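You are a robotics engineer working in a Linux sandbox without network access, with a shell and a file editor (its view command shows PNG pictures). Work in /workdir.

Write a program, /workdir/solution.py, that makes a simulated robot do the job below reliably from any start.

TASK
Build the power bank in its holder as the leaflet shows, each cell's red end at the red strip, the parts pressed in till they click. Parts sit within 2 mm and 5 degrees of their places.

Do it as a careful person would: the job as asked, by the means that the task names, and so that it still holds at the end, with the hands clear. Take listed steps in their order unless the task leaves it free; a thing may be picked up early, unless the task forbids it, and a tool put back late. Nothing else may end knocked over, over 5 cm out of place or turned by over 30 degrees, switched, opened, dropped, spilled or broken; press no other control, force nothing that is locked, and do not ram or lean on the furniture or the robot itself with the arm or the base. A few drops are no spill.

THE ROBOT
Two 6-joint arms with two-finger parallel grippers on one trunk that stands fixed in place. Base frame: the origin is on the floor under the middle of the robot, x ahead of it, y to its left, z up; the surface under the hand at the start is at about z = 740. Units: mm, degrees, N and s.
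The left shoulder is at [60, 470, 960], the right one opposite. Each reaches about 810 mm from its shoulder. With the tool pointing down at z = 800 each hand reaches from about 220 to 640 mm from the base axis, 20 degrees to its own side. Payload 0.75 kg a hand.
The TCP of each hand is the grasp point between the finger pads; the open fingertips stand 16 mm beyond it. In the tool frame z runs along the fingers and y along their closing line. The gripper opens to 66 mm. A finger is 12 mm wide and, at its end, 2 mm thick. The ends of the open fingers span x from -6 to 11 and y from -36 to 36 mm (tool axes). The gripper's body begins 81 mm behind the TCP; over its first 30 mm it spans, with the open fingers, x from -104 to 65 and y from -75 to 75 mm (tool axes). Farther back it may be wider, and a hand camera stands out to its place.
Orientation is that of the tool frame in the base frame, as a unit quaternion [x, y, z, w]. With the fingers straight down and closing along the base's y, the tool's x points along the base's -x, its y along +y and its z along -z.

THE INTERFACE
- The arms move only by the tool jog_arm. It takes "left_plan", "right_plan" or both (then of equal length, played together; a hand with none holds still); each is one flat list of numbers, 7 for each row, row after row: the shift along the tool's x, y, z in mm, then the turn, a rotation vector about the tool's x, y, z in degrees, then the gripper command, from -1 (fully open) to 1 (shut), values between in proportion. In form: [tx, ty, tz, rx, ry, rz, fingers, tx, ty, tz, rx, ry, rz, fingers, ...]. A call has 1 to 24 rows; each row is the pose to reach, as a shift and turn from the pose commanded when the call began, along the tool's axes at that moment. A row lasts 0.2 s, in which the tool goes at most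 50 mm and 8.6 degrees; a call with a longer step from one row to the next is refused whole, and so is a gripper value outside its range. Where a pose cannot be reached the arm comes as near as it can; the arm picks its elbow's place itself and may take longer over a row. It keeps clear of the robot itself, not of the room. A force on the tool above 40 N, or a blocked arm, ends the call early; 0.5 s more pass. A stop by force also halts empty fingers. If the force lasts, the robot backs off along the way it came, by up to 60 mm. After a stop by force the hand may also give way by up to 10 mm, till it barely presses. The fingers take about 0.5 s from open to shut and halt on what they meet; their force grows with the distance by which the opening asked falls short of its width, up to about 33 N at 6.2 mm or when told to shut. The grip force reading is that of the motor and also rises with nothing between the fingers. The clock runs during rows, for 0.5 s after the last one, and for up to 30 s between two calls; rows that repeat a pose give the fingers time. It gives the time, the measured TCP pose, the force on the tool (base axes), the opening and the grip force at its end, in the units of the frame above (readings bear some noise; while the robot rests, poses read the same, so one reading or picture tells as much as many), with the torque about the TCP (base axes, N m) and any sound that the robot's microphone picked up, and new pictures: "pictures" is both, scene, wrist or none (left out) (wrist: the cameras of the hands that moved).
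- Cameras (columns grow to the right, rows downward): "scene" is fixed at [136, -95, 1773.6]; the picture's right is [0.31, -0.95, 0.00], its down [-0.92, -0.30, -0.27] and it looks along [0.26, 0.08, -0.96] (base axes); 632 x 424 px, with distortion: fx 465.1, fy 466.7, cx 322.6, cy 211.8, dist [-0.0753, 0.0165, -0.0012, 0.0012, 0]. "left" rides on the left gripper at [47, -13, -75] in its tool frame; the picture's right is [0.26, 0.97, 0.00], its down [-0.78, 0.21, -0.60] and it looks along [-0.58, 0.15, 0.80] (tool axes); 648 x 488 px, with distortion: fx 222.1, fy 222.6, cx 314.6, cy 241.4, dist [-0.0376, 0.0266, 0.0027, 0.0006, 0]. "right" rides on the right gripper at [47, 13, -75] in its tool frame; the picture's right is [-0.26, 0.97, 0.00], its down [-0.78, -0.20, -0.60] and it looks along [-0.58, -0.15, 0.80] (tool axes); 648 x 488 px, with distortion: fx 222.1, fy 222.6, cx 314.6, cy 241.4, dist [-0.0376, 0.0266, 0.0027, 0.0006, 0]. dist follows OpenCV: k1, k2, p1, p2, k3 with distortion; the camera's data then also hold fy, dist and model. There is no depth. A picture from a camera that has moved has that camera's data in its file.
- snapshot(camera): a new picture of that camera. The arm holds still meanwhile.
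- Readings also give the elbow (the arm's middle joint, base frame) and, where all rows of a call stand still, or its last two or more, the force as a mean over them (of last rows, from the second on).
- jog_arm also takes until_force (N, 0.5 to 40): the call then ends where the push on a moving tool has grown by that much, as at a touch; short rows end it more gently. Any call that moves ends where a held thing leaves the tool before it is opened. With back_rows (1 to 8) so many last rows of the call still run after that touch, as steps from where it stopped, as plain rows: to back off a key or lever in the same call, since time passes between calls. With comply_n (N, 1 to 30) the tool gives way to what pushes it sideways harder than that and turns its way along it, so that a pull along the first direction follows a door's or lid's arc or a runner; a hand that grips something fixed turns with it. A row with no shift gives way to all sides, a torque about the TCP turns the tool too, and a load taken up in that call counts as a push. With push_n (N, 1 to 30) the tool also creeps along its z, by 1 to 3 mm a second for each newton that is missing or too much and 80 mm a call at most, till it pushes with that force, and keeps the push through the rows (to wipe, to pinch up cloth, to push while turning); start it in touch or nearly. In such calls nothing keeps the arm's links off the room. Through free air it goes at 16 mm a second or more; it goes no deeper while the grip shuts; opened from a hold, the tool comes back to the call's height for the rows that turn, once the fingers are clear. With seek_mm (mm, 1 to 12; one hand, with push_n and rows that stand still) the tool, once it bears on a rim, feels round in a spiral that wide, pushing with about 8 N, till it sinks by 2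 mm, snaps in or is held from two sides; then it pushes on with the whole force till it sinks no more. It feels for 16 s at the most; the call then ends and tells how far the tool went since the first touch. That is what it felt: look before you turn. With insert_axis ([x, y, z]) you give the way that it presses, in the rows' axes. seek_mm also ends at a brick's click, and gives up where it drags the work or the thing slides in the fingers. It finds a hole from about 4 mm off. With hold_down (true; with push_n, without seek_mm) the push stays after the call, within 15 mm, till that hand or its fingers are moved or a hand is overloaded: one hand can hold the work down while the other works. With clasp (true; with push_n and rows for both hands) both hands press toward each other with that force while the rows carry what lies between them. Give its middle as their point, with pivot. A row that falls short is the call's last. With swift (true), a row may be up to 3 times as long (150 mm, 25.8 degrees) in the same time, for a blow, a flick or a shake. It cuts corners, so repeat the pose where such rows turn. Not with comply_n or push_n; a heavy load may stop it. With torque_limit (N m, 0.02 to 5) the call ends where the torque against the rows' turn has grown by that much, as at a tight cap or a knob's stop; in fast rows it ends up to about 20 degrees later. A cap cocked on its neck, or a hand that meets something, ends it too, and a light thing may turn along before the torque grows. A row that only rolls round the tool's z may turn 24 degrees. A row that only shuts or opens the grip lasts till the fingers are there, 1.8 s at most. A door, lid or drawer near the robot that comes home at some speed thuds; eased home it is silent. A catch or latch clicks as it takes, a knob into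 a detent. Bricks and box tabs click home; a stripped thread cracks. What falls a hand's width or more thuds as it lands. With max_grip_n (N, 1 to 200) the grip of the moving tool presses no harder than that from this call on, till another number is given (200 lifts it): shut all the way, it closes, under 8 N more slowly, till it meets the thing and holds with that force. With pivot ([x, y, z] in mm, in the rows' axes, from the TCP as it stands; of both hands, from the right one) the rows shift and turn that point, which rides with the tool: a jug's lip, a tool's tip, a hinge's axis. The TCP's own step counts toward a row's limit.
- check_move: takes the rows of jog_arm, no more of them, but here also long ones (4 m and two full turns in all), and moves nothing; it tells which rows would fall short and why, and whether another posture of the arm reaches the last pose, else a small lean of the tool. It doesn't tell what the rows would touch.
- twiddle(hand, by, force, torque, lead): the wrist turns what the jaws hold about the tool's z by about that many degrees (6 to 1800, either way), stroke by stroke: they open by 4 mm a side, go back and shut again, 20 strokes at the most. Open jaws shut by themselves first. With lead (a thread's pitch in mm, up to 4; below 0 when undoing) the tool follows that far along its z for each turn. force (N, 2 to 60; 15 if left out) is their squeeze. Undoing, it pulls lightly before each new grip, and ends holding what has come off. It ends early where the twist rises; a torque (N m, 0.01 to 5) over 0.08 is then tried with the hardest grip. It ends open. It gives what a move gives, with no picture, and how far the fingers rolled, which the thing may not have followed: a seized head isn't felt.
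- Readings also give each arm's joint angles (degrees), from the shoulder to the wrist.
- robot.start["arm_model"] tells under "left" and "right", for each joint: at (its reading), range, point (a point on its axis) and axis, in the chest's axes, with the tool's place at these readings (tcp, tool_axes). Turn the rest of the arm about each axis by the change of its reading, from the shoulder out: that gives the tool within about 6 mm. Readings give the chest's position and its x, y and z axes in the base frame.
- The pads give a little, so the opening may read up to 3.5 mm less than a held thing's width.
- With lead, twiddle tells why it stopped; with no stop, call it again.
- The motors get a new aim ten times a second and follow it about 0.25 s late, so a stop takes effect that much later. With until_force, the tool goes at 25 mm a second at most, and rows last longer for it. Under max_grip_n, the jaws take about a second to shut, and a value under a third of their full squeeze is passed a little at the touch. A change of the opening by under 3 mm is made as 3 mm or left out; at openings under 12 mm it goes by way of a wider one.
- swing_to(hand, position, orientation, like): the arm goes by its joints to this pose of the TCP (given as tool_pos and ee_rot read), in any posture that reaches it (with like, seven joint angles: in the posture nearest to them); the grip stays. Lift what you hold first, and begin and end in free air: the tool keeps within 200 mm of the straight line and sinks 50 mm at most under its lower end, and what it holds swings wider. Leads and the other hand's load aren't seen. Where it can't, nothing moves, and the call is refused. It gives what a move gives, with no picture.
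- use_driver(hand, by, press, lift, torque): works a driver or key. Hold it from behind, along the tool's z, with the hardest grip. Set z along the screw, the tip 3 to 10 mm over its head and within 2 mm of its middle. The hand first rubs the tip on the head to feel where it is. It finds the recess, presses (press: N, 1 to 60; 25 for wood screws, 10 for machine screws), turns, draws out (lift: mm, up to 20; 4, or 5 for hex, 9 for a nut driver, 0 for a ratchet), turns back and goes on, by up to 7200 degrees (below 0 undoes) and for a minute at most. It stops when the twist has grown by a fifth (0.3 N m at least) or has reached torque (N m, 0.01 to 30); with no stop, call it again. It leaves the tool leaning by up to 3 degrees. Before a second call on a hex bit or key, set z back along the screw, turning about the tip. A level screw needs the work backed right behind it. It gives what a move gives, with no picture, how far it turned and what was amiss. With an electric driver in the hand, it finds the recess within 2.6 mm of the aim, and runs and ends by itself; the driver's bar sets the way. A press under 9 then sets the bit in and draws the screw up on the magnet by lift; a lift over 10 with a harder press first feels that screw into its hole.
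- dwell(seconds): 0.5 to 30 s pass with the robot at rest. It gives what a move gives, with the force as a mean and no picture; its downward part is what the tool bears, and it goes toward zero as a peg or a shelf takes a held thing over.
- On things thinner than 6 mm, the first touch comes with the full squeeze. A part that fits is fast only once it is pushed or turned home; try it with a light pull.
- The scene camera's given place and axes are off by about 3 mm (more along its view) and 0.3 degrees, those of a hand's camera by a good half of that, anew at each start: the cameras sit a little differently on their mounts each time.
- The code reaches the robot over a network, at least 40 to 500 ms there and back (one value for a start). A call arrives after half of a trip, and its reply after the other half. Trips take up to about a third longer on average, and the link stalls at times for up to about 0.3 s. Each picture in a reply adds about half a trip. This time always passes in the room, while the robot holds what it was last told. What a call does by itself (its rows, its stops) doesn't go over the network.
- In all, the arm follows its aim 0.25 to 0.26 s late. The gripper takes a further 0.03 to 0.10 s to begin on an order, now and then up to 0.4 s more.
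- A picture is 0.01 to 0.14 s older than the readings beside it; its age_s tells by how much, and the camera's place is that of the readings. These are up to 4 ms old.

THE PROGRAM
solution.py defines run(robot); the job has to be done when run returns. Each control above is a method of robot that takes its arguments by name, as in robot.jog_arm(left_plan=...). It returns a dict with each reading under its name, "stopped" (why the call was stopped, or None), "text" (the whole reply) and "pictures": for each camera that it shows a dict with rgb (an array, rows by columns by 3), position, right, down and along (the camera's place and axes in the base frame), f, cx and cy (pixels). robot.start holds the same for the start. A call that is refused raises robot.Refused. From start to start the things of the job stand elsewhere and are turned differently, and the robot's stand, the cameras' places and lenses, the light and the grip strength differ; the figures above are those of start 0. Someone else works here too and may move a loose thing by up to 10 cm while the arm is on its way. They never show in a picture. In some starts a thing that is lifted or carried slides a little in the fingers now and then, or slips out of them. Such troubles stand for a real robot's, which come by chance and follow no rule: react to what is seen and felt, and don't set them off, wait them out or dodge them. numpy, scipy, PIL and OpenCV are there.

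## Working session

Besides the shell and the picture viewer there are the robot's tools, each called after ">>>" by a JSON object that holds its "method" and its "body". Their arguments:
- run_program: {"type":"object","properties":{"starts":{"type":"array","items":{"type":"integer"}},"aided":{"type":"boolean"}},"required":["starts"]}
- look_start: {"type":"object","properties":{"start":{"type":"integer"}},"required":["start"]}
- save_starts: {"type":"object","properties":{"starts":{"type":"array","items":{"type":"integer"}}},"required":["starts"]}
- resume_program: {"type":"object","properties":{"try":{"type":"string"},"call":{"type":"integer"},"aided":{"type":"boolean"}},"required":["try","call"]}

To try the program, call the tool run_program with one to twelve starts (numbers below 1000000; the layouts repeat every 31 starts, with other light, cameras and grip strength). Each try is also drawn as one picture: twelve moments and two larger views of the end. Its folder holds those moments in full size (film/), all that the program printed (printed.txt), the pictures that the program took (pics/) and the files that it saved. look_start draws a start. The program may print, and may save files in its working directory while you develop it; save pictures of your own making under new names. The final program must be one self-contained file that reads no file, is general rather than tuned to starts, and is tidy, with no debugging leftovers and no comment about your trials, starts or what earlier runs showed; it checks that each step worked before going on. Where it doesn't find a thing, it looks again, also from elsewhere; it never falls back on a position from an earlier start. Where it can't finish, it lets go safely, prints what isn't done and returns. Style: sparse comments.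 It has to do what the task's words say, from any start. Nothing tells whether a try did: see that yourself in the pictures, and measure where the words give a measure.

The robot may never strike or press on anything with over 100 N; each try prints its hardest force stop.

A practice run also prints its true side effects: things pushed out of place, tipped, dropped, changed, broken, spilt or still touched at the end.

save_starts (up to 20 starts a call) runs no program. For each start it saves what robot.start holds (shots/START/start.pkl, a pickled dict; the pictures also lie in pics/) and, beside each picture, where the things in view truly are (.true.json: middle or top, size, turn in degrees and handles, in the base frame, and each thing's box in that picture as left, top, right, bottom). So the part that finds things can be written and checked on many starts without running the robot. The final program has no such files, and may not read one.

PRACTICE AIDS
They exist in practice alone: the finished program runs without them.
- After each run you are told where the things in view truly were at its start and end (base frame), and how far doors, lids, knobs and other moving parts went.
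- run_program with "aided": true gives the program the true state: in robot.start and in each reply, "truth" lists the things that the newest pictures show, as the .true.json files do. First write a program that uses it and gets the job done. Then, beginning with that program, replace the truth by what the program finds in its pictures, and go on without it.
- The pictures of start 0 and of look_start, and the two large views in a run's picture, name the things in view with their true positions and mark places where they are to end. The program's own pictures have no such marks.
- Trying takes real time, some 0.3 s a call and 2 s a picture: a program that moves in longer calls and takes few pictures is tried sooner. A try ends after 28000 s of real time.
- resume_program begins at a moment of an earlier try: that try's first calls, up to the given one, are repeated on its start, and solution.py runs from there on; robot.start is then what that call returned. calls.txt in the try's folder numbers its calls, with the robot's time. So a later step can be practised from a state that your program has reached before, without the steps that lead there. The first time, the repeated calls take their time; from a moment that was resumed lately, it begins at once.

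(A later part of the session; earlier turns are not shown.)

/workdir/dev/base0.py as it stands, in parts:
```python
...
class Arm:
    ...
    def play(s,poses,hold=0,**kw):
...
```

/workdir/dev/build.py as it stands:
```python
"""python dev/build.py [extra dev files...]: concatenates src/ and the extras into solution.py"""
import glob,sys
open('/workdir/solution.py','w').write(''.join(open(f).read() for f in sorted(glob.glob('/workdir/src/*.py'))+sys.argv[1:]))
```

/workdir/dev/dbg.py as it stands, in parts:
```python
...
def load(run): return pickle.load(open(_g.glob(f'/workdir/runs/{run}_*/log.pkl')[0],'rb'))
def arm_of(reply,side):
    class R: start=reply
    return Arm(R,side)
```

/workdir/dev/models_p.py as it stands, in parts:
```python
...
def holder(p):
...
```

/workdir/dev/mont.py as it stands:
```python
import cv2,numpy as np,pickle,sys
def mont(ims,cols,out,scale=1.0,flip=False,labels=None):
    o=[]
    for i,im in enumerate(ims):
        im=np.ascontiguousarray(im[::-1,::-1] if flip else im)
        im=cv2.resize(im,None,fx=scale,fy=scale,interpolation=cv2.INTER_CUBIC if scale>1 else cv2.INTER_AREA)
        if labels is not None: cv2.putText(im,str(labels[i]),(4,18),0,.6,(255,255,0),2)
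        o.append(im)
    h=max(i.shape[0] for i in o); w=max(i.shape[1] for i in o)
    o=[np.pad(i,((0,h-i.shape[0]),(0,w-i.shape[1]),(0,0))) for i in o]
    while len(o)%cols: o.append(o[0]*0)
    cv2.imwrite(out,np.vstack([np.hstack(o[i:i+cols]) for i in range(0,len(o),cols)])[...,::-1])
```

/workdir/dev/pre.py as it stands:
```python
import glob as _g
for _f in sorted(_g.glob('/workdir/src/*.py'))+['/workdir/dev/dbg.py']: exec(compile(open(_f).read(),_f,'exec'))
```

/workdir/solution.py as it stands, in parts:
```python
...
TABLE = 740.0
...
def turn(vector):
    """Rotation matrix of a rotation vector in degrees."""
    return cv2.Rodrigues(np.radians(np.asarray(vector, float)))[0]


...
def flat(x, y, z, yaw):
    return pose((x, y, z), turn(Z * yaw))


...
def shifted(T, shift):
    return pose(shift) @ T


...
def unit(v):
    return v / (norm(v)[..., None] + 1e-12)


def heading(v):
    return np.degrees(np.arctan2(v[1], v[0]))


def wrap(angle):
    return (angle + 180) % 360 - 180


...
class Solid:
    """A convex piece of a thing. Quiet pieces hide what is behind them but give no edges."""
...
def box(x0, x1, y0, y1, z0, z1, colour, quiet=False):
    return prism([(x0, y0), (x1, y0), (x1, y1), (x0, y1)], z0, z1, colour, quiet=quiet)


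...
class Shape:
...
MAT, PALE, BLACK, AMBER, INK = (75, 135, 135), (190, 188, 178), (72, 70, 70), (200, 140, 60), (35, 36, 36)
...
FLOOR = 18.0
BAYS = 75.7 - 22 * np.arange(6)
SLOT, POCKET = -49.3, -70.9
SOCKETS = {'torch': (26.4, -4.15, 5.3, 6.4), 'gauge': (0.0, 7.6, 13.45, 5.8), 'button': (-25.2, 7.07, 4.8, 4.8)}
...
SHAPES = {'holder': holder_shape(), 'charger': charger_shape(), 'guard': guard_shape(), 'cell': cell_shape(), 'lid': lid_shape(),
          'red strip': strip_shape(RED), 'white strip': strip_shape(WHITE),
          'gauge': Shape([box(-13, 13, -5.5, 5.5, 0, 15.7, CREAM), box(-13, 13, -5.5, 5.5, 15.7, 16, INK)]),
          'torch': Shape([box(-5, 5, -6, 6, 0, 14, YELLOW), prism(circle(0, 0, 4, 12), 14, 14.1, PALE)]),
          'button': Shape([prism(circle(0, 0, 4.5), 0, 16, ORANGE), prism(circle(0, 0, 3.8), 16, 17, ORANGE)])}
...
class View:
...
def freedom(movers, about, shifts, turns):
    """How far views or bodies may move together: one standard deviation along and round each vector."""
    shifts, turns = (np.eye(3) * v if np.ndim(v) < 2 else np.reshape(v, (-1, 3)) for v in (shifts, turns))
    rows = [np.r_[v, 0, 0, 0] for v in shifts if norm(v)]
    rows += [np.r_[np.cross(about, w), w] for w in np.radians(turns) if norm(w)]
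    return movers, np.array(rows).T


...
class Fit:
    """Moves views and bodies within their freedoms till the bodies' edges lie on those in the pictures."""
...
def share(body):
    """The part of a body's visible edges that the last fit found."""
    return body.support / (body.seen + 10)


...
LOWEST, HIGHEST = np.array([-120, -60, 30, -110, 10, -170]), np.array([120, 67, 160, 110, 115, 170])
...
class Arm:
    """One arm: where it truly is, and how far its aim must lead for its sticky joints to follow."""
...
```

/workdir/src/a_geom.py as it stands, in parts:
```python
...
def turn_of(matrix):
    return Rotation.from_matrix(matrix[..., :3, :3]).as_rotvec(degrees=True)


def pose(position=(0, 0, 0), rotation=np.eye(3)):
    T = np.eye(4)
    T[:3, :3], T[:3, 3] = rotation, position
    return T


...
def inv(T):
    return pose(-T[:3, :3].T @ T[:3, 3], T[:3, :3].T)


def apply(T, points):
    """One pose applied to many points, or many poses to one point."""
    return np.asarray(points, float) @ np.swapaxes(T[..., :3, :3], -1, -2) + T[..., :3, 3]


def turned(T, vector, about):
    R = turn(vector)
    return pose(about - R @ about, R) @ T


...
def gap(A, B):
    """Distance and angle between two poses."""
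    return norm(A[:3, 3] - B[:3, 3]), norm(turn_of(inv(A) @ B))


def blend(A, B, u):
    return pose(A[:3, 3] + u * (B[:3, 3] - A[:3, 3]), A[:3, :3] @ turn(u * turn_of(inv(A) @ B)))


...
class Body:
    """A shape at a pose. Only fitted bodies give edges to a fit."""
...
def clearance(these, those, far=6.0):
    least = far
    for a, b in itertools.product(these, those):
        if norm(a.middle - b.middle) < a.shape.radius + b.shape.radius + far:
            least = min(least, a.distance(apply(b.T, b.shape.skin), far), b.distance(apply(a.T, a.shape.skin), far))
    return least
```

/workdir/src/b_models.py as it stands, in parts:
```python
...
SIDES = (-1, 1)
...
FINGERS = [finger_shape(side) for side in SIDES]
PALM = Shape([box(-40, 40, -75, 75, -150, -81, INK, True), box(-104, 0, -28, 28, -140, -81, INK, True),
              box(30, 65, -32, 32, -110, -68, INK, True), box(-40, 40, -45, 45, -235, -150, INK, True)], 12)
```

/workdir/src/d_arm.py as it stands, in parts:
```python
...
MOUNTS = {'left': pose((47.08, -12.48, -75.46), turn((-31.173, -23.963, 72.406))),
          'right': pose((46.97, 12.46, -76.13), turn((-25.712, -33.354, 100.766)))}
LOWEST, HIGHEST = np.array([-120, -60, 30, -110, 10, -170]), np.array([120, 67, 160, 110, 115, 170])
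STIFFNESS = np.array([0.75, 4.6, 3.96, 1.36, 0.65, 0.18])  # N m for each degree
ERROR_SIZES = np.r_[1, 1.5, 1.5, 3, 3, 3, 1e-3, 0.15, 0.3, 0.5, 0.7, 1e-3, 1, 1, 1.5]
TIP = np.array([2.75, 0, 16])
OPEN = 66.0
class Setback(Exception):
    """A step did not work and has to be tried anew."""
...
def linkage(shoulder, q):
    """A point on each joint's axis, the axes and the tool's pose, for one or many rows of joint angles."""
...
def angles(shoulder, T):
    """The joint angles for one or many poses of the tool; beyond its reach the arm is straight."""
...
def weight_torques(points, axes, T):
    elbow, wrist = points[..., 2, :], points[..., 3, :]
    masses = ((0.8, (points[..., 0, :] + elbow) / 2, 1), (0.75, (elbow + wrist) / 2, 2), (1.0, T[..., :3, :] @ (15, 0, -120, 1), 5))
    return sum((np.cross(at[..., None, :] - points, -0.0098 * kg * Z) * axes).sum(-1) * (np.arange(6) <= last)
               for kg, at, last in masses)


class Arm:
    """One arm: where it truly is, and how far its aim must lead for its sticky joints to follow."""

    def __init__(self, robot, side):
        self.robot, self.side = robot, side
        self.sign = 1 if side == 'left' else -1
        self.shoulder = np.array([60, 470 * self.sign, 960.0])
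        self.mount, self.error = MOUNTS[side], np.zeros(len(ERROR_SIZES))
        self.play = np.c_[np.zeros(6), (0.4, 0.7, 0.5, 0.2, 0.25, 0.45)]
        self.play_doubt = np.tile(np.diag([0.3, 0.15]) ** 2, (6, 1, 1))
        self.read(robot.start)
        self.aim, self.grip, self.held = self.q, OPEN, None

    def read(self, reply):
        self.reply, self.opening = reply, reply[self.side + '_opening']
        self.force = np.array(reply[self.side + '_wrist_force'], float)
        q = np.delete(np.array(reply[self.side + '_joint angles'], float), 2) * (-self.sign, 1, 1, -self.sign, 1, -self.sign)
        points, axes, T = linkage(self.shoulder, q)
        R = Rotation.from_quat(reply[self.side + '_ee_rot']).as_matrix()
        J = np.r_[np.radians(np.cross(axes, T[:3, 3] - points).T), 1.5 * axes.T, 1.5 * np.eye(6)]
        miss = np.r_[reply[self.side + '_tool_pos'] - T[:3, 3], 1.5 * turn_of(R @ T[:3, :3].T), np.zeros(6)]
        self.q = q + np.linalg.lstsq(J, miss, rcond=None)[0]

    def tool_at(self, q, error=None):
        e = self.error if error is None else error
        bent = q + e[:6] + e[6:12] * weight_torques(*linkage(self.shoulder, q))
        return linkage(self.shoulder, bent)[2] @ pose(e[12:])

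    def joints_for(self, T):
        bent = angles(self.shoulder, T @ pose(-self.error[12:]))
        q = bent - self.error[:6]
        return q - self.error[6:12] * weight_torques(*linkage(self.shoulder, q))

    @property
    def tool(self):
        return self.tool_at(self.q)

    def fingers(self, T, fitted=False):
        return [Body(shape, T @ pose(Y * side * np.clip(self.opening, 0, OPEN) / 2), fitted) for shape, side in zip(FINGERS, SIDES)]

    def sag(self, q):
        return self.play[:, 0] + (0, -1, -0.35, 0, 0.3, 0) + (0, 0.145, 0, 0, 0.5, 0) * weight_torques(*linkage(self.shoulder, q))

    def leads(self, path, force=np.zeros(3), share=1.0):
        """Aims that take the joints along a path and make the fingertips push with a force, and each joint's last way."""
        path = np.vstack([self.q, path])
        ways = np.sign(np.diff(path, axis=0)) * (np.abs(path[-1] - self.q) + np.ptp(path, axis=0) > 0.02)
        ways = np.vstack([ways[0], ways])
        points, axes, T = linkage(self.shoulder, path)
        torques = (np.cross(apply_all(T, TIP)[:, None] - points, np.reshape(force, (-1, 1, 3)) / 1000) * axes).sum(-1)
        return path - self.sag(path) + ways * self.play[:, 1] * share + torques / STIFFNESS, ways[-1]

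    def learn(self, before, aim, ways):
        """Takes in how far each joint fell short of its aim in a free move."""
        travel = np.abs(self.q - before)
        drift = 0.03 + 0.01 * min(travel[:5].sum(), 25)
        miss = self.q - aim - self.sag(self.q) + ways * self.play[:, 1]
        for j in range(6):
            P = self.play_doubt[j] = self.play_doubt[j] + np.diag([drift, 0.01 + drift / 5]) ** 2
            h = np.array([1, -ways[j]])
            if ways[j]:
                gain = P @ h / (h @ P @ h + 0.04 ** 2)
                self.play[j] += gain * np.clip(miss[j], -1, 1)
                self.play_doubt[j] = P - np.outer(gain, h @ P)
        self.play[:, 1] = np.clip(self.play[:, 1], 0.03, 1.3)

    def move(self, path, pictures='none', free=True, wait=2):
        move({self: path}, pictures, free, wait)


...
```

View /workdir/runs/008_start2/film.png

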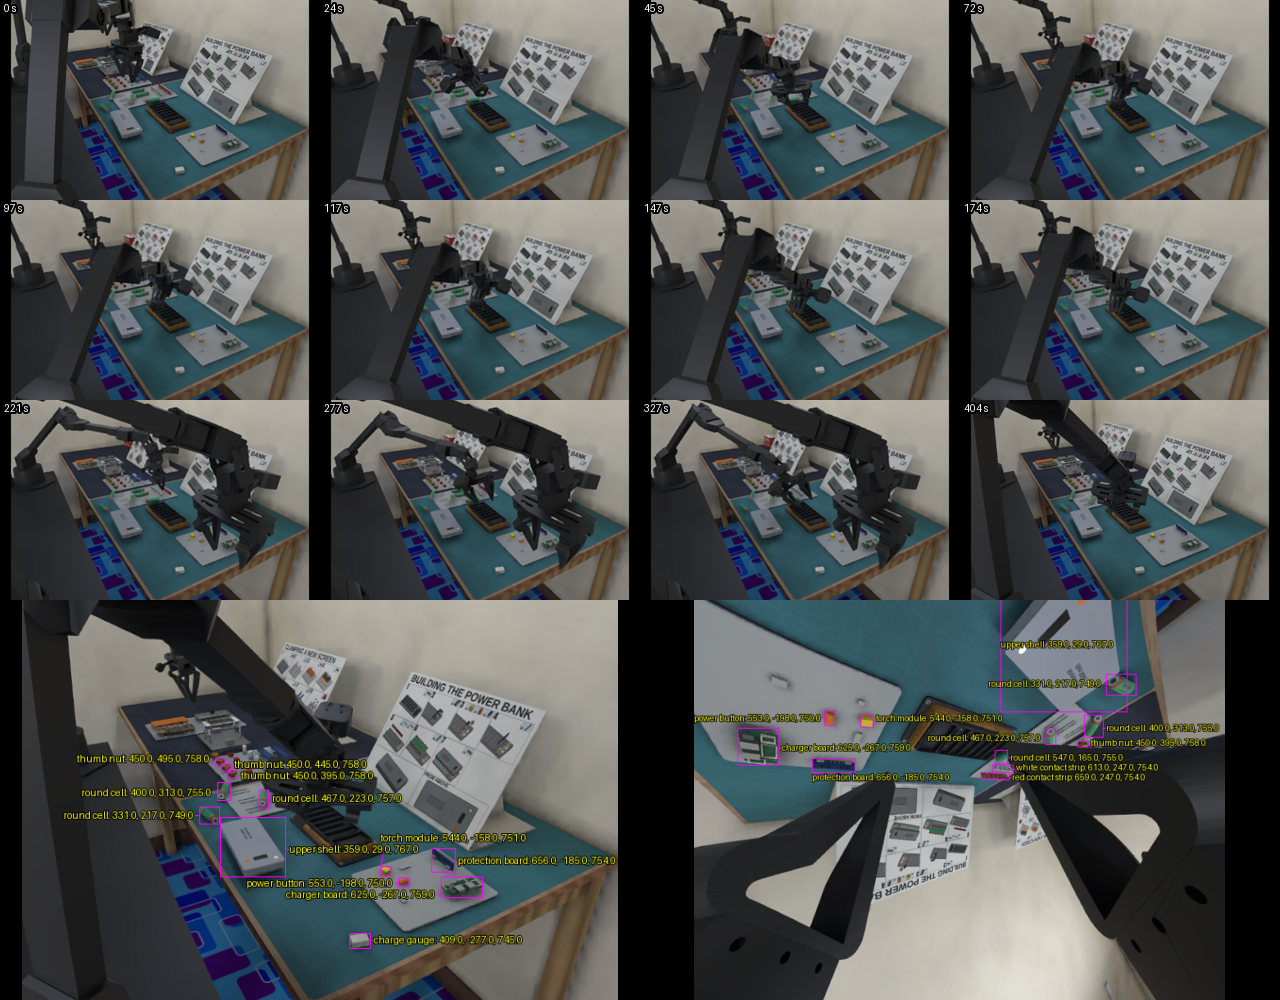

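```bash
cd /workdir; python - <<'E'
p='src/d_arm.py'; s=open(p).read()
head=s[:s.index('class Arm:')]
head=head.replace("np.array([-120, -60, 30, -110, 10, -170]), np.array([120, 67, 160, 110, 115, 170])","np.array([-120, -60, 24, -110, 10, -168]), np.array([120, 67.5, 160, 110, 118, 168])")
head=head.replace("ERROR_SIZES = np.r_[1, 1.5, 1.5, 3, 3, 3, 1e-3, 0.15, 0.3, 0.5, 0.7, 1e-3, 1, 1, 1.5]","PLAY = np.array([0.3, 0.88, 0.5, 0.18, 0.22, 0.3])  # degrees by which friction holds each joint back\nERROR_SIZES = np.r_[1, 1.5, 1.5, 3, 3, 3, 1e-3, 0.15, 0.3, 0.5, 0.7, 1e-3, 1, 1, 1.5, 0.3, 0.3, 0.3]")
body='''class Arm:
    """One arm: where it truly is, and how far its aim must lead for its soft, sticky joints to follow."""

    def __init__(self, robot, side):
        self.robot, self.side = robot, side
        self.sign = 1 if side == 'left' else -1
        self.shoulder = np.array([60, 470 * self.sign, 960.0])
        self.mount, self.error = MOUNTS[side], np.zeros(len(ERROR_SIZES))
        self.play = np.c_[np.zeros(6), PLAY]
        self.play_doubt = np.tile(np.diag([0.3, 0.12]) ** 2, (6, 1, 1))
        self.read(robot.start)
        self.aim, self.grip, self.held, self.hold = self.q - self.sag(self.q), OPEN, None, None

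    def read(self, reply):
        self.reply, self.opening = reply, reply[self.side + '_opening']
        q = np.delete(np.array(reply[self.side + '_joint angles'], float), 2) * (-self.sign, 1, 1, -self.sign, 1, -self.sign)
        points, axes, T = linkage(self.shoulder, q)
        R = Rotation.from_quat(reply[self.side + '_ee_rot']).as_matrix()
        J = np.r_[np.radians(np.cross(axes, T[:3, 3] - points).T), 1.5 * axes.T, 1.5 * np.eye(6)]
        miss = np.r_[reply[self.side + '_tool_pos'] - T[:3, 3], 1.5 * turn_of(R @ T[:3, :3].T), np.zeros(6)]
        self.q = q + np.linalg.lstsq(J, miss, rcond=None)[0]

    def tool_at(self, q, error=None):
        e = self.error if error is None else error
        bent = q + e[:6] + e[6:12] * weight_torques(*linkage(self.shoulder, q))
        return linkage(self.shoulder, bent)[2] @ pose(e[12:15])

    def camera_at(self, q, error=None):
        e = self.error if error is None else error
        return self.tool_at(q, e) @ pose(-e[12:15]) @ turned(self.mount, e[15:], TIP)

    def joints_for(self, T):
        q = angles(self.shoulder, T @ pose(-self.error[12:15])) - self.error[:6]
        return q - self.error[6:12] * weight_torques(*linkage(self.shoulder, q))

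    @property
    def tool(self):
        return self.tool_at(self.q)

    @property
    def tip(self):
        return apply(self.tool, TIP)

    def sag(self, q):
        return self.play[:, 0] + (0, -1, -0.35, 0, 0.3, 0) + (0, 0.145, 0, 0, 0.5, 0) * weight_torques(*linkage(self.shoulder, q))

    def give(self, q, force, at=TIP):
        """How far the joints' aims must lead for a point of the tool to push with a force."""
        points, axes, T = linkage(self.shoulder, q)
        return (np.cross(apply(T, at)[..., None, :] - points, np.asarray(force)[..., None, :] / 1000) * axes).sum(-1) / STIFFNESS

    def leads(self, path):
        """The aims that take the joints along a path, and the way each joint goes last."""
        path = np.vstack([self.q, path])
        ways = np.clip(np.diff(path, axis=0) / 0.02, -1, 1)
        ways = np.vstack([ways[0], ways])
        return path - self.sag(path) + ways * self.play[:, 1], ways[-1]

    def learn(self, before, ways):
        """Takes in how far each joint fell short of its aim in a free move."""
        travel = np.abs(self.q - before)
        drift = 0.03 + 0.008 * min(travel[:5].sum(), 25)
        miss = self.q - self.aim - self.sag(self.q) + ways * self.play[:, 1]
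        for j in range(6):
            P = self.play_doubt[j] = self.play_doubt[j] + np.diag([drift, drift / 10]) ** 2
            h = np.array([1, -ways[j]])
            if abs(ways[j]) == 1 and travel[j] > 0.1:
                gain = P @ h / (h @ P @ h + 0.1 ** 2)
                self.play[j] += gain * np.clip(miss[j], -1, 1)
                self.play_doubt[j] = P - np.outer(gain, h @ P)
        self.play[:, 1] = np.clip(self.play[:, 1], 0.03, 1.3)

    def line(self, T, step=10, start=None):
        """Joint angles along the straight way of the tool to a pose, slower toward the end."""
        start = self.tool if start is None else start
        far, angle = gap(start, T)
        u = np.linspace(0, 1, int(max(far / step, angle / 5)) + 3)[1:]
        return self.joints_for(np.array([blend(start, T, v) for v in 1 - (1 - u) ** 1.5]))

    def swing(self, aim):
        """Sets the aim outright, which rows cannot do."""
        T = linkage(self.shoulder, aim)[2]
        like = np.insert(aim * (-self.sign, 1, 1, -self.sign, 1, -self.sign), 2, 0)
        try:
            reply = self.robot.swing_to(hand=self.side, position=T[:3, 3].tolist(), like=like.tolist(),
                                        orientation=Rotation.from_matrix(T[:3, :3]).as_quat().tolist())
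        except self.robot.Refused:
            return send({self: aim})
        self.read(reply)
        self.aim = self.q if reply['stopped'] else aim
        return reply


def hand(T, opening, fitted=False):
    """The two fingers and the gripper's body."""
    return [Body(shape, T @ pose(Y * side * np.clip(opening, 0, OPEN) / 2), fitted) for shape, side in zip(FINGERS, SIDES)] + \\
           [Body(PALM, T, False)]


def send(aims, pictures='none', **options):
    """Plays rows of joint aims for one arm or both, cut up so that the robot accepts them."""
    arms = list(aims)
    rows = np.stack([np.vstack([arm.aim, aims[arm]]) for arm in arms], 1)
    poses = [linkage(arm.shoulder, rows[:, k])[2] for k, arm in enumerate(arms)]
    steps = np.max([[max(np.divide(gap(A, B), (44, 7.8))) for A, B in zip(P, P[1:])] for P in poses], 0)
    steps = np.maximum(steps, np.abs(np.diff(rows, axis=0)).max((1, 2)) / 12)
    rows = np.vstack([np.linspace(a, b, int(n) + 2)[1:] for a, b, n in zip(rows, rows[1:], steps)])
    for start in range(0, len(rows), 24):
        now, plans = rows[start:start + 24], {}
        for k, arm in enumerate(arms):
            relative = inv(linkage(arm.shoulder, arm.aim)[2]) @ linkage(arm.shoulder, now[:, k])[2]
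            fingers = np.full(len(now), 1 - 2 * np.clip(arm.grip / OPEN, 0, 1))
            plans[arm.side + '_plan'] = np.c_[relative[:, :3, 3], turn_of(relative), fingers].ravel().tolist()
        reply = arms[0].robot.jog_arm(**plans, pictures=pictures if start + 24 >= len(rows) else 'none', **options)
        cut = reply['stopped'] or next((key for key in reply if 'out of reach' in key), None)
        for k, arm in enumerate(arms):
            arm.read(reply)
            arm.aim = arm.q if cut else now[-1, k]
        if cut:
            raise Setback(cut)
    return reply


def move(paths, pictures='none', free=True, wait=1):
    """Takes arms along their joint paths."""
    before, aims, ways = {arm: arm.q for arm in paths}, {}, {}
    rows = max(len(np.reshape(path, (-1, 6))) for path in paths.values()) + 1 + wait
    for arm, path in paths.items():
        lead, ways[arm] = arm.leads(np.reshape(path, (-1, 6)))
        aims[arm] = np.vstack([lead] + [lead[-1]] * (rows - len(lead)))
    reply = send(aims, pictures)
    for arm in paths if free else []:
        arm.learn(before[arm], ways[arm])
    return reply
'''
open(p,'w').write(head+body)
E
```

```text
(no output)
```

```bash
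cd /workdir; sed -i 's/self.tool_at(q, e) @ pose(-e\[12:15\]) @ turned/self.tool_at(q, e) @ turned/' src/d_arm.py
cat > /tmp/t5.py <<'E'
import json,glob,collections,numpy as np
def truth(s):
    T={}
    for f in glob.glob(f'/workdir/shots/{s}/pics/*.true.json'):
        for t in json.load(open(f))['things']: T[(t['name'],tuple(t['centre']))]=t
    return list(T.values())
A=collections.defaultdict(list)
for s in range(31):
    T=truth(s); R=[t for t in T if t['name']=='red contact strip'][0]['centre']; H=np.array([485 if R[0]<610 else 535, round((R[1]-250)/50)*50+15])
    for t in T: A[(t['name'],tuple(t['size']))].append((*(np.array(t['centre'][:2])-H),*t['foot_top_z']))
for k,v in sorted(A.items()): v=np.array(v); print(k,len(v),v.min(0),v.max(0))
E
python /tmp/t5.py
```

```text
('charge gauge', (11.0, 26.0, 16.0)) 31 [-195. -319.  740.  751.] [161. 130. 746. 762.]
('charger board', (30.0, 66.0, 8.0)) 31 [ -62. -306.  755.  763.] [ 106. -259.  755.  763.]
('gold phone', (124.0, 59.0, 6.0)) 1 [-120.  857.  755.  761.] [-120.  857.  755.  761.]
('lower shell', (184.0, 78.0, 12.0)) 12 [  0.   0. 756. 768.] [  0.   0. 756. 768.]
('orange pad', (124.0, 59.0, 5.0)) 1 [-120.  953.  755.  760.] [-120.  953.  755.  760.]
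('parts board', (150.0, 60.0, 31.0)) 4 [-187.  -43.  740.  771.] [-140.   17.  740.  771.]
('parts board', (170.0, 200.0, 15.0)) 10 [ -90. -246.  740.  755.] [  54. -218.  740.  755.]
('parts board', (170.0, 300.0, 12.0)) 13 [-39. 221. 740. 752.] [  0. 250. 740. 752.]
('power button', (9.0, 9.0, 17.0)) 30 [-192. -336.  738.  749.] [178.  85. 746. 756.]
('protection board', (60.0, 3.0, 17.0)) 31 [ -49. -224.  746.  763.] [ 121. -173.  746.  763.]
('red contact strip', (130.0, 2.0, 17.0)) 31 [ 79. 218. 746. 763.] [124. 252. 746. 763.]
('round cell', (18.0, 65.0, 18.0)) 186 [-251.   36.  736.  758.] [ 60. 431. 747. 772.]
('rubber cushion', (17.0, 16.0, 8.0)) 4 [-37. 380. 751. 759.] [-37. 380. 751. 759.]
('stop peg', (12.0, 12.0, 27.0)) 1 [  7. 380. 747. 774.] [  7. 380. 747. 774.]
('thumb nut', (24.0, 23.0, 14.0)) 17 [-85. 380. 751. 765.] [-85. 430. 751. 765.]
('torch module', (12.0, 10.0, 14.0)) 31 [-218. -351.  740.  750.] [187.  90. 746. 756.]
('upper shell', (184.0, 78.0, 13.0)) 31 [-194.  -99.  760.  773.] [-115.   43.  760.  773.]
('white contact strip', (130.0, 2.0, 17.0)) 31 [ 33. 221. 746. 763.] [ 78. 251. 746. 763.]
```

```bash
cd /workdir; cat > src/e_parts.py <<'E'


# ---------------------------------------------------------------- the parts: their places and the ways to hold them

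def grasps(close, width, tips, tilts, rise=5, cost=0.0):
    """Tool poses in a part's frame that pinch along an axis, tilted about it, with their widths and costs."""
    found = []
    for tip, tilt, flip in itertools.product(np.reshape(tips, (-1, 3)), tilts, SIDES):
        z = turn(close * tilt) @ -Z
        R = np.c_[np.cross(close * flip, z), close * flip, z]
        found.append((pose(tip + Z * rise * abs(np.sin(np.radians(tilt))) - R @ TIP, R), width, cost + abs(tip[0]) / 60))
    return found


def small_grasps(close, width, height):
    tilts = [0, 12, 24, 36, 42, 48, 54, 66, 78, 90]
    return [g for sign in SIDES for tilt in tilts[sign < 0:]
            for g in grasps(close, width, Z * height + turn(close * sign * tilt) @ Z * 1.2 * (tilt > 20), [sign * tilt], 0)]


TILTS = np.arange(-48, 49, 8)
HALF_TURN = [np.eye(4), flat(0, 0, 0, 180)]
LYING = [pose(rotation=turn(axis * 90)) for axis in (X, -X, Y, -Y)]


class Kind:
    """Symmetries leave a part looking the same; it is let go at most `drop` above its place."""

    def __init__(self, name, grips, symmetries, rests, drop):
        self.name, self.shape, self.symmetries, self.rests, self.drop = name, SHAPES[name], np.array(symmetries), rests, drop
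        self.grips, self.widths, self.costs = (np.array([g[k] for g in grips]) for k in range(3))


def strip_kind(name):
    return Kind(name, grasps(Y, 2, [(x, 0, 10.6) for x in (-56, -44, -22, 0, 22, 44, 56)], TILTS), HALF_TURN, [], 3)


KINDS = {kind.name: kind for kind in (
    Kind('charger', grasps(X, 34.9, (0, -7.5, 5), TILTS), [np.eye(4)], [np.eye(4)], 1),
    Kind('torch', small_grasps(X, 10, 7) + small_grasps(Y, 12, 7), HALF_TURN, [np.eye(4)] + LYING, 1),
    Kind('gauge', small_grasps(X, 26, 8) + small_grasps(Y, 11, 8), HALF_TURN, [np.eye(4)] + LYING[:2], 1),
    Kind('button', small_grasps(X, 9, 8.5), [flat(0, 0, 0, yaw) for yaw in range(0, 360, 15)], [np.eye(4), LYING[0]], 1),
    Kind('guard', grasps(Y, 3, [(x, 0, 10.4) for x in (-23, -12, 0, 12, 23)], TILTS), HALF_TURN, [], 3),
    strip_kind('red strip'), strip_kind('white strip'),
    Kind('cell', grasps(Y, 18, [(x, 0, -3) for x in (-12, 0, 12)], TILTS, 4), [pose(rotation=turn(X * a)) for a in (0, -10, 10, -20, 20, -30, 30)],
         [np.eye(4)], 10),
    Kind('lid', [], [np.eye(4)], [np.eye(4)], 0))}
BOARD = flat(0, POCKET, FLOOR, 0)
STEPS = [('charger', BOARD)] + [(name, BOARD @ flat(*SOCKETS[name][:2], 2.5, 0)) for name in ('torch', 'gauge', 'button')] + \
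        [('guard', flat(0, SLOT, FLOOR, 0)), ('red strip', flat(34.1, 20.7, FLOOR, 90)), ('white strip', flat(-34.1, 20.7, FLOOR, 90))] + \
        [('cell', flat(0, y, FLOOR + 9, 0)) for y in BAYS[::-1]] + [('lid', flat(0, 0, 25.4, 0))]


class Part(Body):
    def __init__(self, name, T):
        super().__init__(SHAPES[name], T)
        self.name, self.kind, self.seated = name, KINDS[name], False

    @property
    def foot(self):
        return apply(self.T, self.shape.points)[:, 2].min()


def resting(shape, T, level):
    """The pose raised or lowered till the shape stands on a level."""
    return shifted(T, Z * (level - apply(T, shape.points)[:, 2].min()))


def nearest_like(kind, T, other):
    """Of the poses that look the same as T, the one that is turned least from another."""
    if kind.name in ('cell', 'button'):
        axis = X if kind.name == 'cell' else Z
        return T @ pose(rotation=turn(axis * twist_about(inv(T) @ other, axis)))
    return min(T @ kind.symmetries, key=lambda S: gap(S, other)[1])


def twist_about(T, axis):
    q = Rotation.from_matrix(T[:3, :3]).as_quat()
    return wrap(2 * np.degrees(np.arctan2(q[:3] @ axis, q[3])))
E
cat > src/f_bench.py <<'E'


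# ---------------------------------------------------------------- the bench: what is where, and moving about

PARK = np.array([0, -10, 115, 0, 65, 0.0])
DOWN = np.diag([-1.0, 1, -1])
BEHIND = Shape([Solid([(x + 0.4 * z, y, z) for x in (215, 400) for y in (-600, 900) for z in (0, 300)], PALE, True)], 400)
BESIDE = Shape([box(-300, 215, 530, 900, 0, 90, PALE, True)], 400)


def strain(q):
    """How awkward a posture is; endless where the joints do not allow it."""
    cost = (np.maximum(42 - q[..., 2], 0) / 10) ** 2 + (np.maximum(28 - q[..., 4], 0) / 8) ** 2 + \
        (np.maximum(q[..., 1] - 62, 0) / 4) ** 2 + (np.maximum(np.abs(q[..., 5]) - 158, 0) / 8) ** 2 + (q[..., 3] / 70) ** 2
    return np.where(((q > LOWEST) & (q < HIGHEST)).all(-1), cost, np.inf)


def pointed(arm, tip, tilt, roll=0.0, swing=0.0):
    """The tool with its tips at a point, leaning away from the shoulder."""
    R = turn(Z * (heading(np.asarray(tip) - arm.shoulder) + swing)) @ turn(-Y * tilt) @ DOWN @ turn(Z * (roll + swing))
    return pose(tip - R @ TIP, R)


def lowest(bodies):
    return min(apply(b.T, b.shape.points)[:, 2].min() for b in bodies)


class Bench:
    def __init__(self, robot):
        self.robot, self.arms = robot, [Arm(robot, 'left'), Arm(robot, 'right')]
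        self.holder, self.parts, self.sightings = Body(SHAPES['holder'], flat(520, 0, TABLE, 0)), [], []

    def other(self, arm):
        return self.arms[arm is self.arms[0]]

    def things(self, but=None):
        return [self.holder] + [p for p in self.parts if p is not but and all(p is not arm.held for arm in self.arms)]

    def obstacles(self, but=None):
        return self.things(but) + [Body(BEHIND, self.holder.T), Body(BESIDE, self.holder.T)]

    def loaded(self, arm, T):
        return hand(T, max(arm.opening, arm.grip)) + ([Body(arm.held.shape, T @ arm.hold)] if arm.held else [])

    def way(self, arm, q):
        """A joint path to q that arches over what is in between."""
        around = self.obstacles() + self.loaded(self.other(arm), self.other(arm).tool)

        def room(posture):
            bodies = self.loaded(arm, arm.tool_at(posture))
            return min(clearance(bodies, around, 20), lowest(bodies) - TABLE - 14)
        ends = room(arm.q) - 2, room(q) - 2
        far, angle = gap(arm.tool, arm.tool_at(q))
        u = np.linspace(0, 1, int(max(far / 30, angle / 6, np.abs(q - arm.q).max() / 6)) + 4)[1:]
        u = (u + u * u * (3 - 2 * u)) / 2
        need = np.minimum(18, np.minimum(ends[0] + 2 * far * u, ends[1] + 2 * far * (1 - u)))
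        best = None
        for lift, fold in ((0, 0), (3, 0), (6, 0), (10, 4), (15, 10), (22, 20), (32, 30)):
            path = arm.q + np.outer(u, q - arm.q) + np.outer(np.sin(np.pi * u).clip(0) ** 0.7, (0, -lift - fold / 2, fold, 0, 0, 0))
            worst = min(room(p) - n for p, n in zip(path, need))
            if best is None or worst > best[0]:
                best = worst, path
            if worst >= 0:
                break
        return best[1]

    def travel(self, arm, goal, pictures='none'):
        q = arm.joints_for(goal) if np.ndim(goal) == 2 else goal
        if not np.isfinite(strain(q)):
            raise Setback('a pose is out of reach')
        return move({arm: self.way(arm, q)}, pictures, wait=2)

    def park(self, arm):
        q = np.r_[PARK[:5], np.clip(arm.q[5], -150, 150)]
        if np.abs(q - arm.q).max() > 5:
            self.travel(arm, q)

    def view(self, arm):
        if arm.side not in arm.reply.get('pictures', {}):
            arm.reply = dict(arm.reply, pictures=self.robot.snapshot(camera=arm.side)['pictures'])
        return View(arm.reply['pictures'][arm.side], arm.camera_at(arm.q))

    def scene(self, arm, fitted):
        """All that an arm's camera may see, with only the given bodies fitted."""
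        if arm.held:
            arm.held.T = arm.tool @ arm.hold
        bodies = [self.holder] + self.parts
        for body in bodies:
            body.fitted = any(body is b for b in fitted)
        return bodies + hand(arm.tool, arm.opening)[:2]

    # ------------------------------------------------------------ calibration

    def find_mount(self, arm):
        """Finds the camera's place on the hand from the outlines of the fingers."""
        scenes = []
        for arm.grip in (24, 45, OPEN):
            send({arm: [arm.aim] * 3}, 'wrist')
            scenes.append((View(arm.reply['pictures'][arm.side], arm.mount), hand(np.eye(4), arm.opening, True)[:2]))
        views = [view for view, _ in scenes]
        Fit(scenes, [freedom(views, arm.mount[:3, 3], 2, 0.2)], (12, 5, 3))
        arm.mount = views[0].T

    def sight(self, arm, rough=False):
        """Fits the holder in the arm's picture and learns from it where the arm truly is."""
        view = self.view(arm)
        scene = self.scene(arm, [self.holder])
        size, reaches = ((12, 4), (40, 16, 6, 3)) if rough else ((2.5, 0.8), (12, 5, 3))
        fit = Fit([(view, scene)], [freedom([view], arm.tool[:3, 3], *size)], reaches)
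        if share(self.holder) < 0.5 or self.holder.support < 300:
            return None
        doubt = fit.doubt(view, self.holder.middle) + np.diag([0.3] * 3 + [0.15] * 3) ** 2
        self.sightings.append((arm, arm.q, inv(view.T) @ self.holder.T, np.linalg.inv(np.linalg.cholesky(doubt))))
        return view

    def calibrate(self, holder_free=False):
        """Adjusts the arms' errors, and at first the holder's place, to all sightings of the holder."""
        count, start = len(ERROR_SIZES), self.holder.T
        groups = [[np.array(column) for column in zip(*(s[1:] for s in self.sightings if s[0] is arm))] for arm in self.arms]

        def holder_at(x):
            return start @ flat(30 * x[-3], 30 * x[-2], 0, 5 * x[-1]) if holder_free else start

        def misses(x):
            found = [x]
            for k, (arm, group) in enumerate(zip(self.arms, groups)):
                if group:
                    q, relative, weight = group
                    E = arm.camera_at(q, x[k * count:(k + 1) * count] * ERROR_SIZES) @ relative @ inv(holder_at(x))
                    miss = np.c_[apply(E, self.holder.middle) - self.holder.middle, turn_of(E)]
                    found.append((weight @ miss[..., None]).ravel())
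            return np.concatenate(found)
        x = np.r_[np.concatenate([arm.error / ERROR_SIZES for arm in self.arms]), 0, 0, 0]
        for _ in range(3):
            r = misses(x)
            J = np.array([(misses(x + 1e-3 * d) - r) / 1e-3 for d in np.eye(len(x))]).T
            w = np.where(np.arange(len(r)) < len(x), 1, (1 + (r / 4) ** 2) ** -0.25)
            x = x - np.linalg.lstsq(J * w[:, None], r * w, rcond=None)[0]
        for k, arm in enumerate(self.arms):
            arm.error = x[k * count:(k + 1) * count] * ERROR_SIZES
        self.holder.T = holder_at(x)

    def tour(self, arm):
        """Looks at the holder in several postures."""
        for k, (roll, swing, height) in enumerate(((-150, 0, 130), (-90, 30, 90), (-30, -30, 110), (30, 25, 90), (90, -30, 80), (150, 10, 100))):
            tip = self.holder.middle + Z * (height - 15) - unit(self.holder.middle - arm.shoulder) * (1, 1, 0) * (20 + 60 * (abs(roll) < 60))
            options = np.array([arm.joints_for(pointed(arm, tip, tilt, roll, swing * s)) for tilt in range(10, 55, 5) for s in (1, 0.5, 0)])
            cost = strain(options) + np.arange(len(options)) * 0.1 + np.arange(len(options)) % 3
            if np.isfinite(cost.min()):
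                self.travel(arm, options[cost.argmin()], 'wrist')
                if self.sight(arm, sum(s[0] is arm for s in self.sightings) < 2):
                    self.calibrate(True)
E
cat > dev/rec.py <<'E'


import pickle, time, os
np.set_printoptions(precision=2, suppress=True, linewidth=200)
LOG = []
class Rec:
    def __init__(s, r): s.r = r; s.start = r.start; s.Refused = r.Refused; LOG.append(('start', {}, r.start))
    def __getattr__(s, n):
        def f(**k):
            x = getattr(s.r, n)(**k); LOG.append((n, k, x)); return x
        return f
def dump(**k): pickle.dump(dict(k, log=LOG), open('log.pkl', 'wb'))
def save(b, name):
    """state for resume_program"""
    rs = [a.robot for a in b.arms], b.robot
    for a in b.arms: a.robot = None
    b.robot = None
    st = dict(holder=b.holder.T, sight=[(s[0].side, *s[1:]) for s in b.sightings], parts=[(p.name, p.T, p.seated) for p in b.parts],
              arms=[dict({k: v for k, v in a.__dict__.items() if k not in ('reply', 'robot', 'held')}, held=b.parts.index(a.held) if a.held else None) for a in b.arms])
    b.robot = rs[1]
    for a in b.arms: a.robot = rs[1]
    pickle.dump(st, open(name + '.pkl', 'wb')); print('saved', name, 'at call', sum(n not in ('start',) for n, _, _ in LOG), 't', b.arms[0].reply['t'], b.arms[1].reply['t'])
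def restore(b, st):
    b.holder.T = st['holder']; b.sightings = [(b.arms[s[0] == 'right'], *s[1:]) for s in st['sight']]
    b.parts = [Part(n, T) for n, T, _ in st['parts']]
    for p, (_, _, s) in zip(b.parts, st['parts']): p.seated = s
    for a, d in zip(b.arms, st['arms']): a.__dict__.update(d); a.held = None if d['held'] is None else b.parts[d['held']]
E
cat > dev/e4.py <<'E'
def run(robot):
    robot = Rec(robot); b = Bench(robot); L, R = b.arms
    tr = {t['name']: t for t in robot.start['truth']}
    H = tr['red contact strip']['centre']; b.holder.T = flat(485 if H[0] < 610 else 535, round((H[1] - 250) / 50) * 50 + 15, TABLE, 0)
    try:
        for A in (L, R): A.swing(A.aim)
        for A in (L, R):
            b.park(b.other(A)); b.find_mount(A); b.tour(A); print(A.side, A.mount[:3, 3] - MOUNTS[A.side][:3, 3], A.error, A.play.T, b.holder.T[:3, 3], len(b.sightings))
        save(b, 'a')
        for n in ('charger board', 'power button', 'torch module', 'charge gauge', 'protection board'):
            c = np.array(tr[n]['centre'])
            for roll, sw in ((150, 0), (20, 0), (-90, 0)):
                b.travel(R, pointed(R, c + Z * 45, 25, roll, sw), 'wrist'); print(n, len(LOG) - 1, end='; ')
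        save(b, 'b')
    finally:
        dump()
E
python dev/build.py dev/rec.py dev/e4.py; python -c "
exec(open('solution.py').read())
import time
b=Bench(type('R',(),dict(start=pickle.load(open('shots/19/start.pkl','rb')))))
t=time.time(); print(b.way(b.arms[0],PARK).round(), time.time()-t)"
```

```text
[[-47.   4.  85.   0.  91. -47.]
 [-44.   3.  87.   0.  90. -44.]
 [-41.   2.  89.   0.  88. -40.]
 [-36.   1.  92.   0.  85. -36.]
 [-32.  -1.  95.   0.  83. -32.]
 [-27.  -2.  98.   0.  80. -27.]
 [-22.  -3. 101.   0.  78. -22.]
 [-18.  -5. 104.   0.  75. -18.]
 [-13.  -6. 107.   0.  72. -13.]
 [ -9.  -7. 109.   0.  70.  -9.]
 [ -5.  -8. 112.   0.  68.  -5.]
 [ -2.  -9. 114.   0.  66.  -2.]
 [  0. -10. 115.   0.  65.   0.]] 0.009736299514770508
```

>>> {"method": "run_program", "body": {"starts": [19], "aided": true}}

```text
start 19: the program crashed; ended at 140 s after 38 calls; force stops 0; side effects: none; picture: runs/013_start19/film.png
truly, at the start (base frame, mm): red contact strip middle [628.0, 200.0, 754.0], turned -90.0 degrees; white contact strip middle [582.0, 200.0, 754.0], turned -90.0 degrees; protection board middle [575.0, -238.0, 754.0], turned -101.0 degrees; round cell middle [319.0, 236.0, 749.0], turned 88.0 degrees; round cell middle [290.0, 102.0, 749.0], turned 46.0 degrees; round cell middle [478.0, 79.0, 749.0], turned 108.0 degrees; round cell middle [510.0, 305.0, 749.0], turned 102.0 degrees; round cell middle [503.0, 200.0, 755.0], turned -90.0 degrees; round cell middle [503.0, 146.0, 755.0], turned 90.0 degrees; charger board middle [532.0, -314.0, 759.0], turned -105.0 degrees; charge gauge middle [624.0, -18.0, 745.0], turned 68.0 degrees; power button middle [604.0, -180.0, 744.0], turned 73.0 degrees; torch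 module middle [474.0, -81.0, 745.0], turned -107.0 degrees; upper shell middle [370.0, -13.0, 767.0], turned -82.0 degrees; lower shell middle [535.0, -35.0, 762.0], turned -90.0 degrees; parts board middle [497.0, -258.0, 747.0], turned -101.0 degrees
truly, at the end (base frame, mm): red contact strip middle [628.0, 200.0, 754.0], turned -90.0 degrees; white contact strip middle [582.0, 200.0, 754.0], turned -90.0 degrees; protection board middle [575.0, -238.0, 754.0], turned -101.0 degrees; round cell middle [319.0, 236.0, 749.0], turned 88.0 degrees; round cell middle [290.0, 102.0, 749.0], turned 46.0 degrees; round cell middle [478.0, 79.0, 749.0], turned 108.0 degrees; round cell middle [510.0, 305.0, 749.0], turned 102.0 degrees; round cell middle [503.0, 200.0, 755.0], turned -90.0 degrees; round cell middle [503.0, 146.0, 755.0], turned 90.0 degrees; charger board middle [532.0, -314.0, 759.0], turned -105.0 degrees; charge gauge middle [624.0, -18.0, 745.0], turned 68.0 degrees; power button middle [604.0, -180.0, 744.0], turned 73.0 degrees; torch module middle [474.0, -81.0, 745.0], turned -107.0 degrees; upper shell middle [370.0, -13.0, 767.0], turned -82.0 degrees; lower shell middle [535.0, -35.0, 762.0], turned -90.0 degrees; parts board middle [370.0, -13.0, 756.0], turned -80.0 degrees
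left [-0.87  1.62 -0.25] [-0.25  1.12  0.05 -0.1   2.02  0.34 -0.   -0.12  0.04 -0.14  0.25  0.    0.93 -0.04  0.7  -0.02 -0.27  0.  ] [[ 0.11  0.99  0.75 -0.   -0.15  0.15]
 [ 0.35  0.87  0.25  0.25  0.03  0.35]] [526.06 -36.81 740.  ] 6
right [-0.71 -0.2   1.81] [-0.39  0.38  0.13  1.16  1.11 -3.36  0.   -0.06  0.12 -0.11  0.36  0.    0.24  0.08  0.24 -0.09 -0.06 -0.03] [[-0.02  0.91  1.12  0.15 -0.34 -0.28]
 [ 0.23  0.73  0.21  0.17  0.04  0.3 ]] [528.2  -34.72 740.  ] 12
saved a at call 24 t 41.8 79.0
charger board 25; charger board 27; charger board 28; power button 30; power button 32; power button 33; torch module 35; torch module 37; torch module 38; Traceback (most recent call last):
  File "<frozen runpy>", line 203, in _run_module_as_main
  File "<frozen runpy>", line 88, in _run_code
  File "solution.py", line 944, in run
    b.travel(R, pointed(R, c + Z * 45, 25, roll, sw), 'wrist'); print(n, len(LOG) - 1, end='; ')
    ~~~~~~~~^^^^^^^^^^^^^^^^^^^^^^^^^^^^^^^^^^^^^^^^^^^^^^^^^^
  File "solution.py", line 822, in travel
    raise Setback('a pose is out of reach')
<run_path>.Setback: a pose is out of reach
```

```bash
cd /workdir; cat >> dev/dbg.py <<'E'
def replay_aims(D,side):
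    """yields (index,name,q before,q,aim,previous row's aim)"""
    A=arm_of(D['log'][0][2],side); T=linkage(A.shoulder,A.q)[2]
    for i,(n,k,r) in enumerate(D['log']):
        if n=='swing_to' and k['hand']==side: prev=T; T=pose(k['position'],Rotation.from_quat(k['orientation']).as_matrix())
        elif n=='jog_arm' and side+'_plan' in k:
            rows=np.reshape(k[side+'_plan'],(-1,7)); Ts=[T]+[T@pose(x[:3],turn(x[3:6])) for x in rows]; T=Ts[-1]
            prev=next((t for t in Ts[::-1] if max(gap(t,T))>1e-3),T)
        else: continue
        q0=A.q; A.read(r); yield i,n,q0,A.q,angles(A.shoulder,T),angles(A.shoulder,prev)
        if r['stopped']: T=linkage(A.shoulder,A.q)[2]
def bench_of(D,run,name):
    exec(open('/workdir/dev/rec.py').read(),globals())
    b=Bench(type('R',(),dict(start=D['log'][0][2]))); restore(b,pickle.load(open(_g.glob(f'/workdir/runs/{run}_*/{name}.pkl')[0],'rb'))); return b
E
cat > /tmp/t6.py <<'E'
exec(open('/workdir/dev/pre.py').read())
D=load('013')
for i,n,q0,q,u,p in replay_aims(D,'right'): print(i,n[:3],q.round(),q-u,np.sign((u-p).round(3)).astype(int),D['log'][i][2]['t'])
ims=[D['log'][i][2]['pictures']['right']['rgb'] for i in (25,27,28,30,32,33,35,37,38)]
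mont(ims,3,'v/a.png',1)
E
python /tmp/t6.py
```

```text
2 swi [54. 27. 64.  0. 90. 54.] [-0.01  0.37  0.05  0.13  0.17  0.05] [ 0 -1  1  0 -1  0] 1.6
3 jog [ -0.  -9. 116.   0.  65.  54.] [-0.04  1.15 -0.32  0.07  0.65 -0.17] [-1 -1  1  1 -1  0] 6.0
14 jog [ -1. -10. 116.  -0.  65.  53.] [-0.21  0.77  0.07 -0.07  0.28 -0.34] [0 0 0 0 0 0] 43.2
15 jog [ -0. -10. 116.   0.  65.  53.] [-0.16  0.8   0.06  0.25  0.36 -0.55] [0 0 0 0 0 0] 44.6
16 jog [ -0. -10. 116.   0.  65.  53.] [-0.17  0.74  0.12  0.2   0.58 -0.49] [0 0 0 0 0 0] 46.0
17 jog [ 20.  21.  80.  -0.  71. -41.] [-0.29  0.47  1.15 -0.02  0.05  0.33] [ 1  1 -1 -1  1 -1] 51.6
18 jog [  41.   51.   42.   -0.   78. -139.] [-0.15  0.42  1.19 -0.07 -0.06  0.53] [ 1  1 -1 -1  1 -1] 57.1
19 jog [  44.   55.   37.   -0.   79. -150.] [-0.02  0.78  0.44 -0.04  0.45  0.27] [ 1  1 -1  1  1 -1] 58.7
20 jog [ 41.  54.  46.   7.  65. -91.] [ 0.24  1.97  0.83 -0.36 -0.39 -0.32] [-1 -1  1  1 -1  1] 62.7
21 jog [ 45.  42.  64.  -7.  64. -22.] [-0.26  1.95  0.55  0.03  0.15 -0.17] [ 1 -1  1 -1 -1  1] 66.9
22 jog [42. 43. 66.  4. 61. 29.] [ 0.24  0.56  0.46 -0.04  0.01 -0.52] [-1  1  1  1 -1  1] 70.9
23 jog [ 46.  55.  46. -10.  65.  98.] [-0.4   0.84  0.51  0.38  0.3  -0.69] [ 1  1 -1 -1  1  1] 75.0
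24 jog [ 43.  56.  39.   1.  74. 152.] [ 0.24  0.64  1.05 -0.03  0.03 -0.57] [-1  1 -1  1  1  1] 79.0
25 jog [ 18.  26. 106.  -1.  21. 154.] [ 0.1   1.94 -0.5   0.06  0.46 -0.01] [-1 -1  1 -1 -1  1] 83.2
26 jog [ 18.  26. 106.  -1.  22.  26.] [-0.2   0.81  0.37  0.23  0.24  0.11] [-1 -1  1  0  1 -1] 88.6
27 jog [ 18.  26. 106.  -1.  21.  23.] [-0.19  0.83  0.36 -0.1   0.09  0.32] [-1 -1  1 -1  1 -1] 89.8
28 jog [ 19.  26. 107.  -2.  21. -86.] [-0.21  1.13  0.4  -0.19  0.04  0.17] [-1  0 -1  1 -1 -1] 95.2
29 jog [24. 38. 87. -1. 29. 47.] [-0.26  0.64  0.79  0.33  0.26 -1.02] [ 1  1 -1  1  1  1] 100.7
30 jog [ 28.  46.  72.  -1.  35. 153.] [-0.29  0.59  1.19  0.02 -0.24 -0.08] [ 1  1 -1  1  1  1] 105.5
31 jog [28. 47. 69. -1. 38. 26.] [-0.02  0.73  0.58 -0.14  0.52  0.5 ] [ 0  1 -1  0  1 -1] 110.9
32 jog [28. 47. 69. -1. 37. 23.] [-0.05  0.74  0.66  0.08 -0.03  0.06] [ 1 -1 -1  1  1 -1] 112.1
33 jog [ 29.  47.  70.  -2.  36. -86.] [-0.23  1.92  0.25 -0.17  0.17 -0.07] [-1  1  1  1 -1 -1] 117.5
34 jog [37. 39. 80. -1. 32. 48.] [-0.19  2.16  0.24 -0.06  0.23 -0.25] [ 1 -1  1  1 -1  1] 123.1
35 jog [ 43.  38.  87.  -1.  28. 152.] [-0.4   0.63 -0.18  0.4   0.45 -1.05] [ 1  1  1  1 -1  1] 127.8
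36 jog [43. 38. 86. -1. 29. 27.] [-0.22  0.39  0.95  0.11  0.06  0.51] [-1  1 -1  1  1 -1] 133.3
37 jog [43. 38. 86. -1. 29. 23.] [-0.21  0.2   0.95  0.52  0.22 -0.3 ] [-1  1 -1  1  1 -1] 134.5
38 jog [ 44.  38.  87.  -2.  28. -85.] [-0.24  1.13  0.45  0.01  0.28  0.19] [-1 -1 -1 -1 -1 -1] 140.0
```

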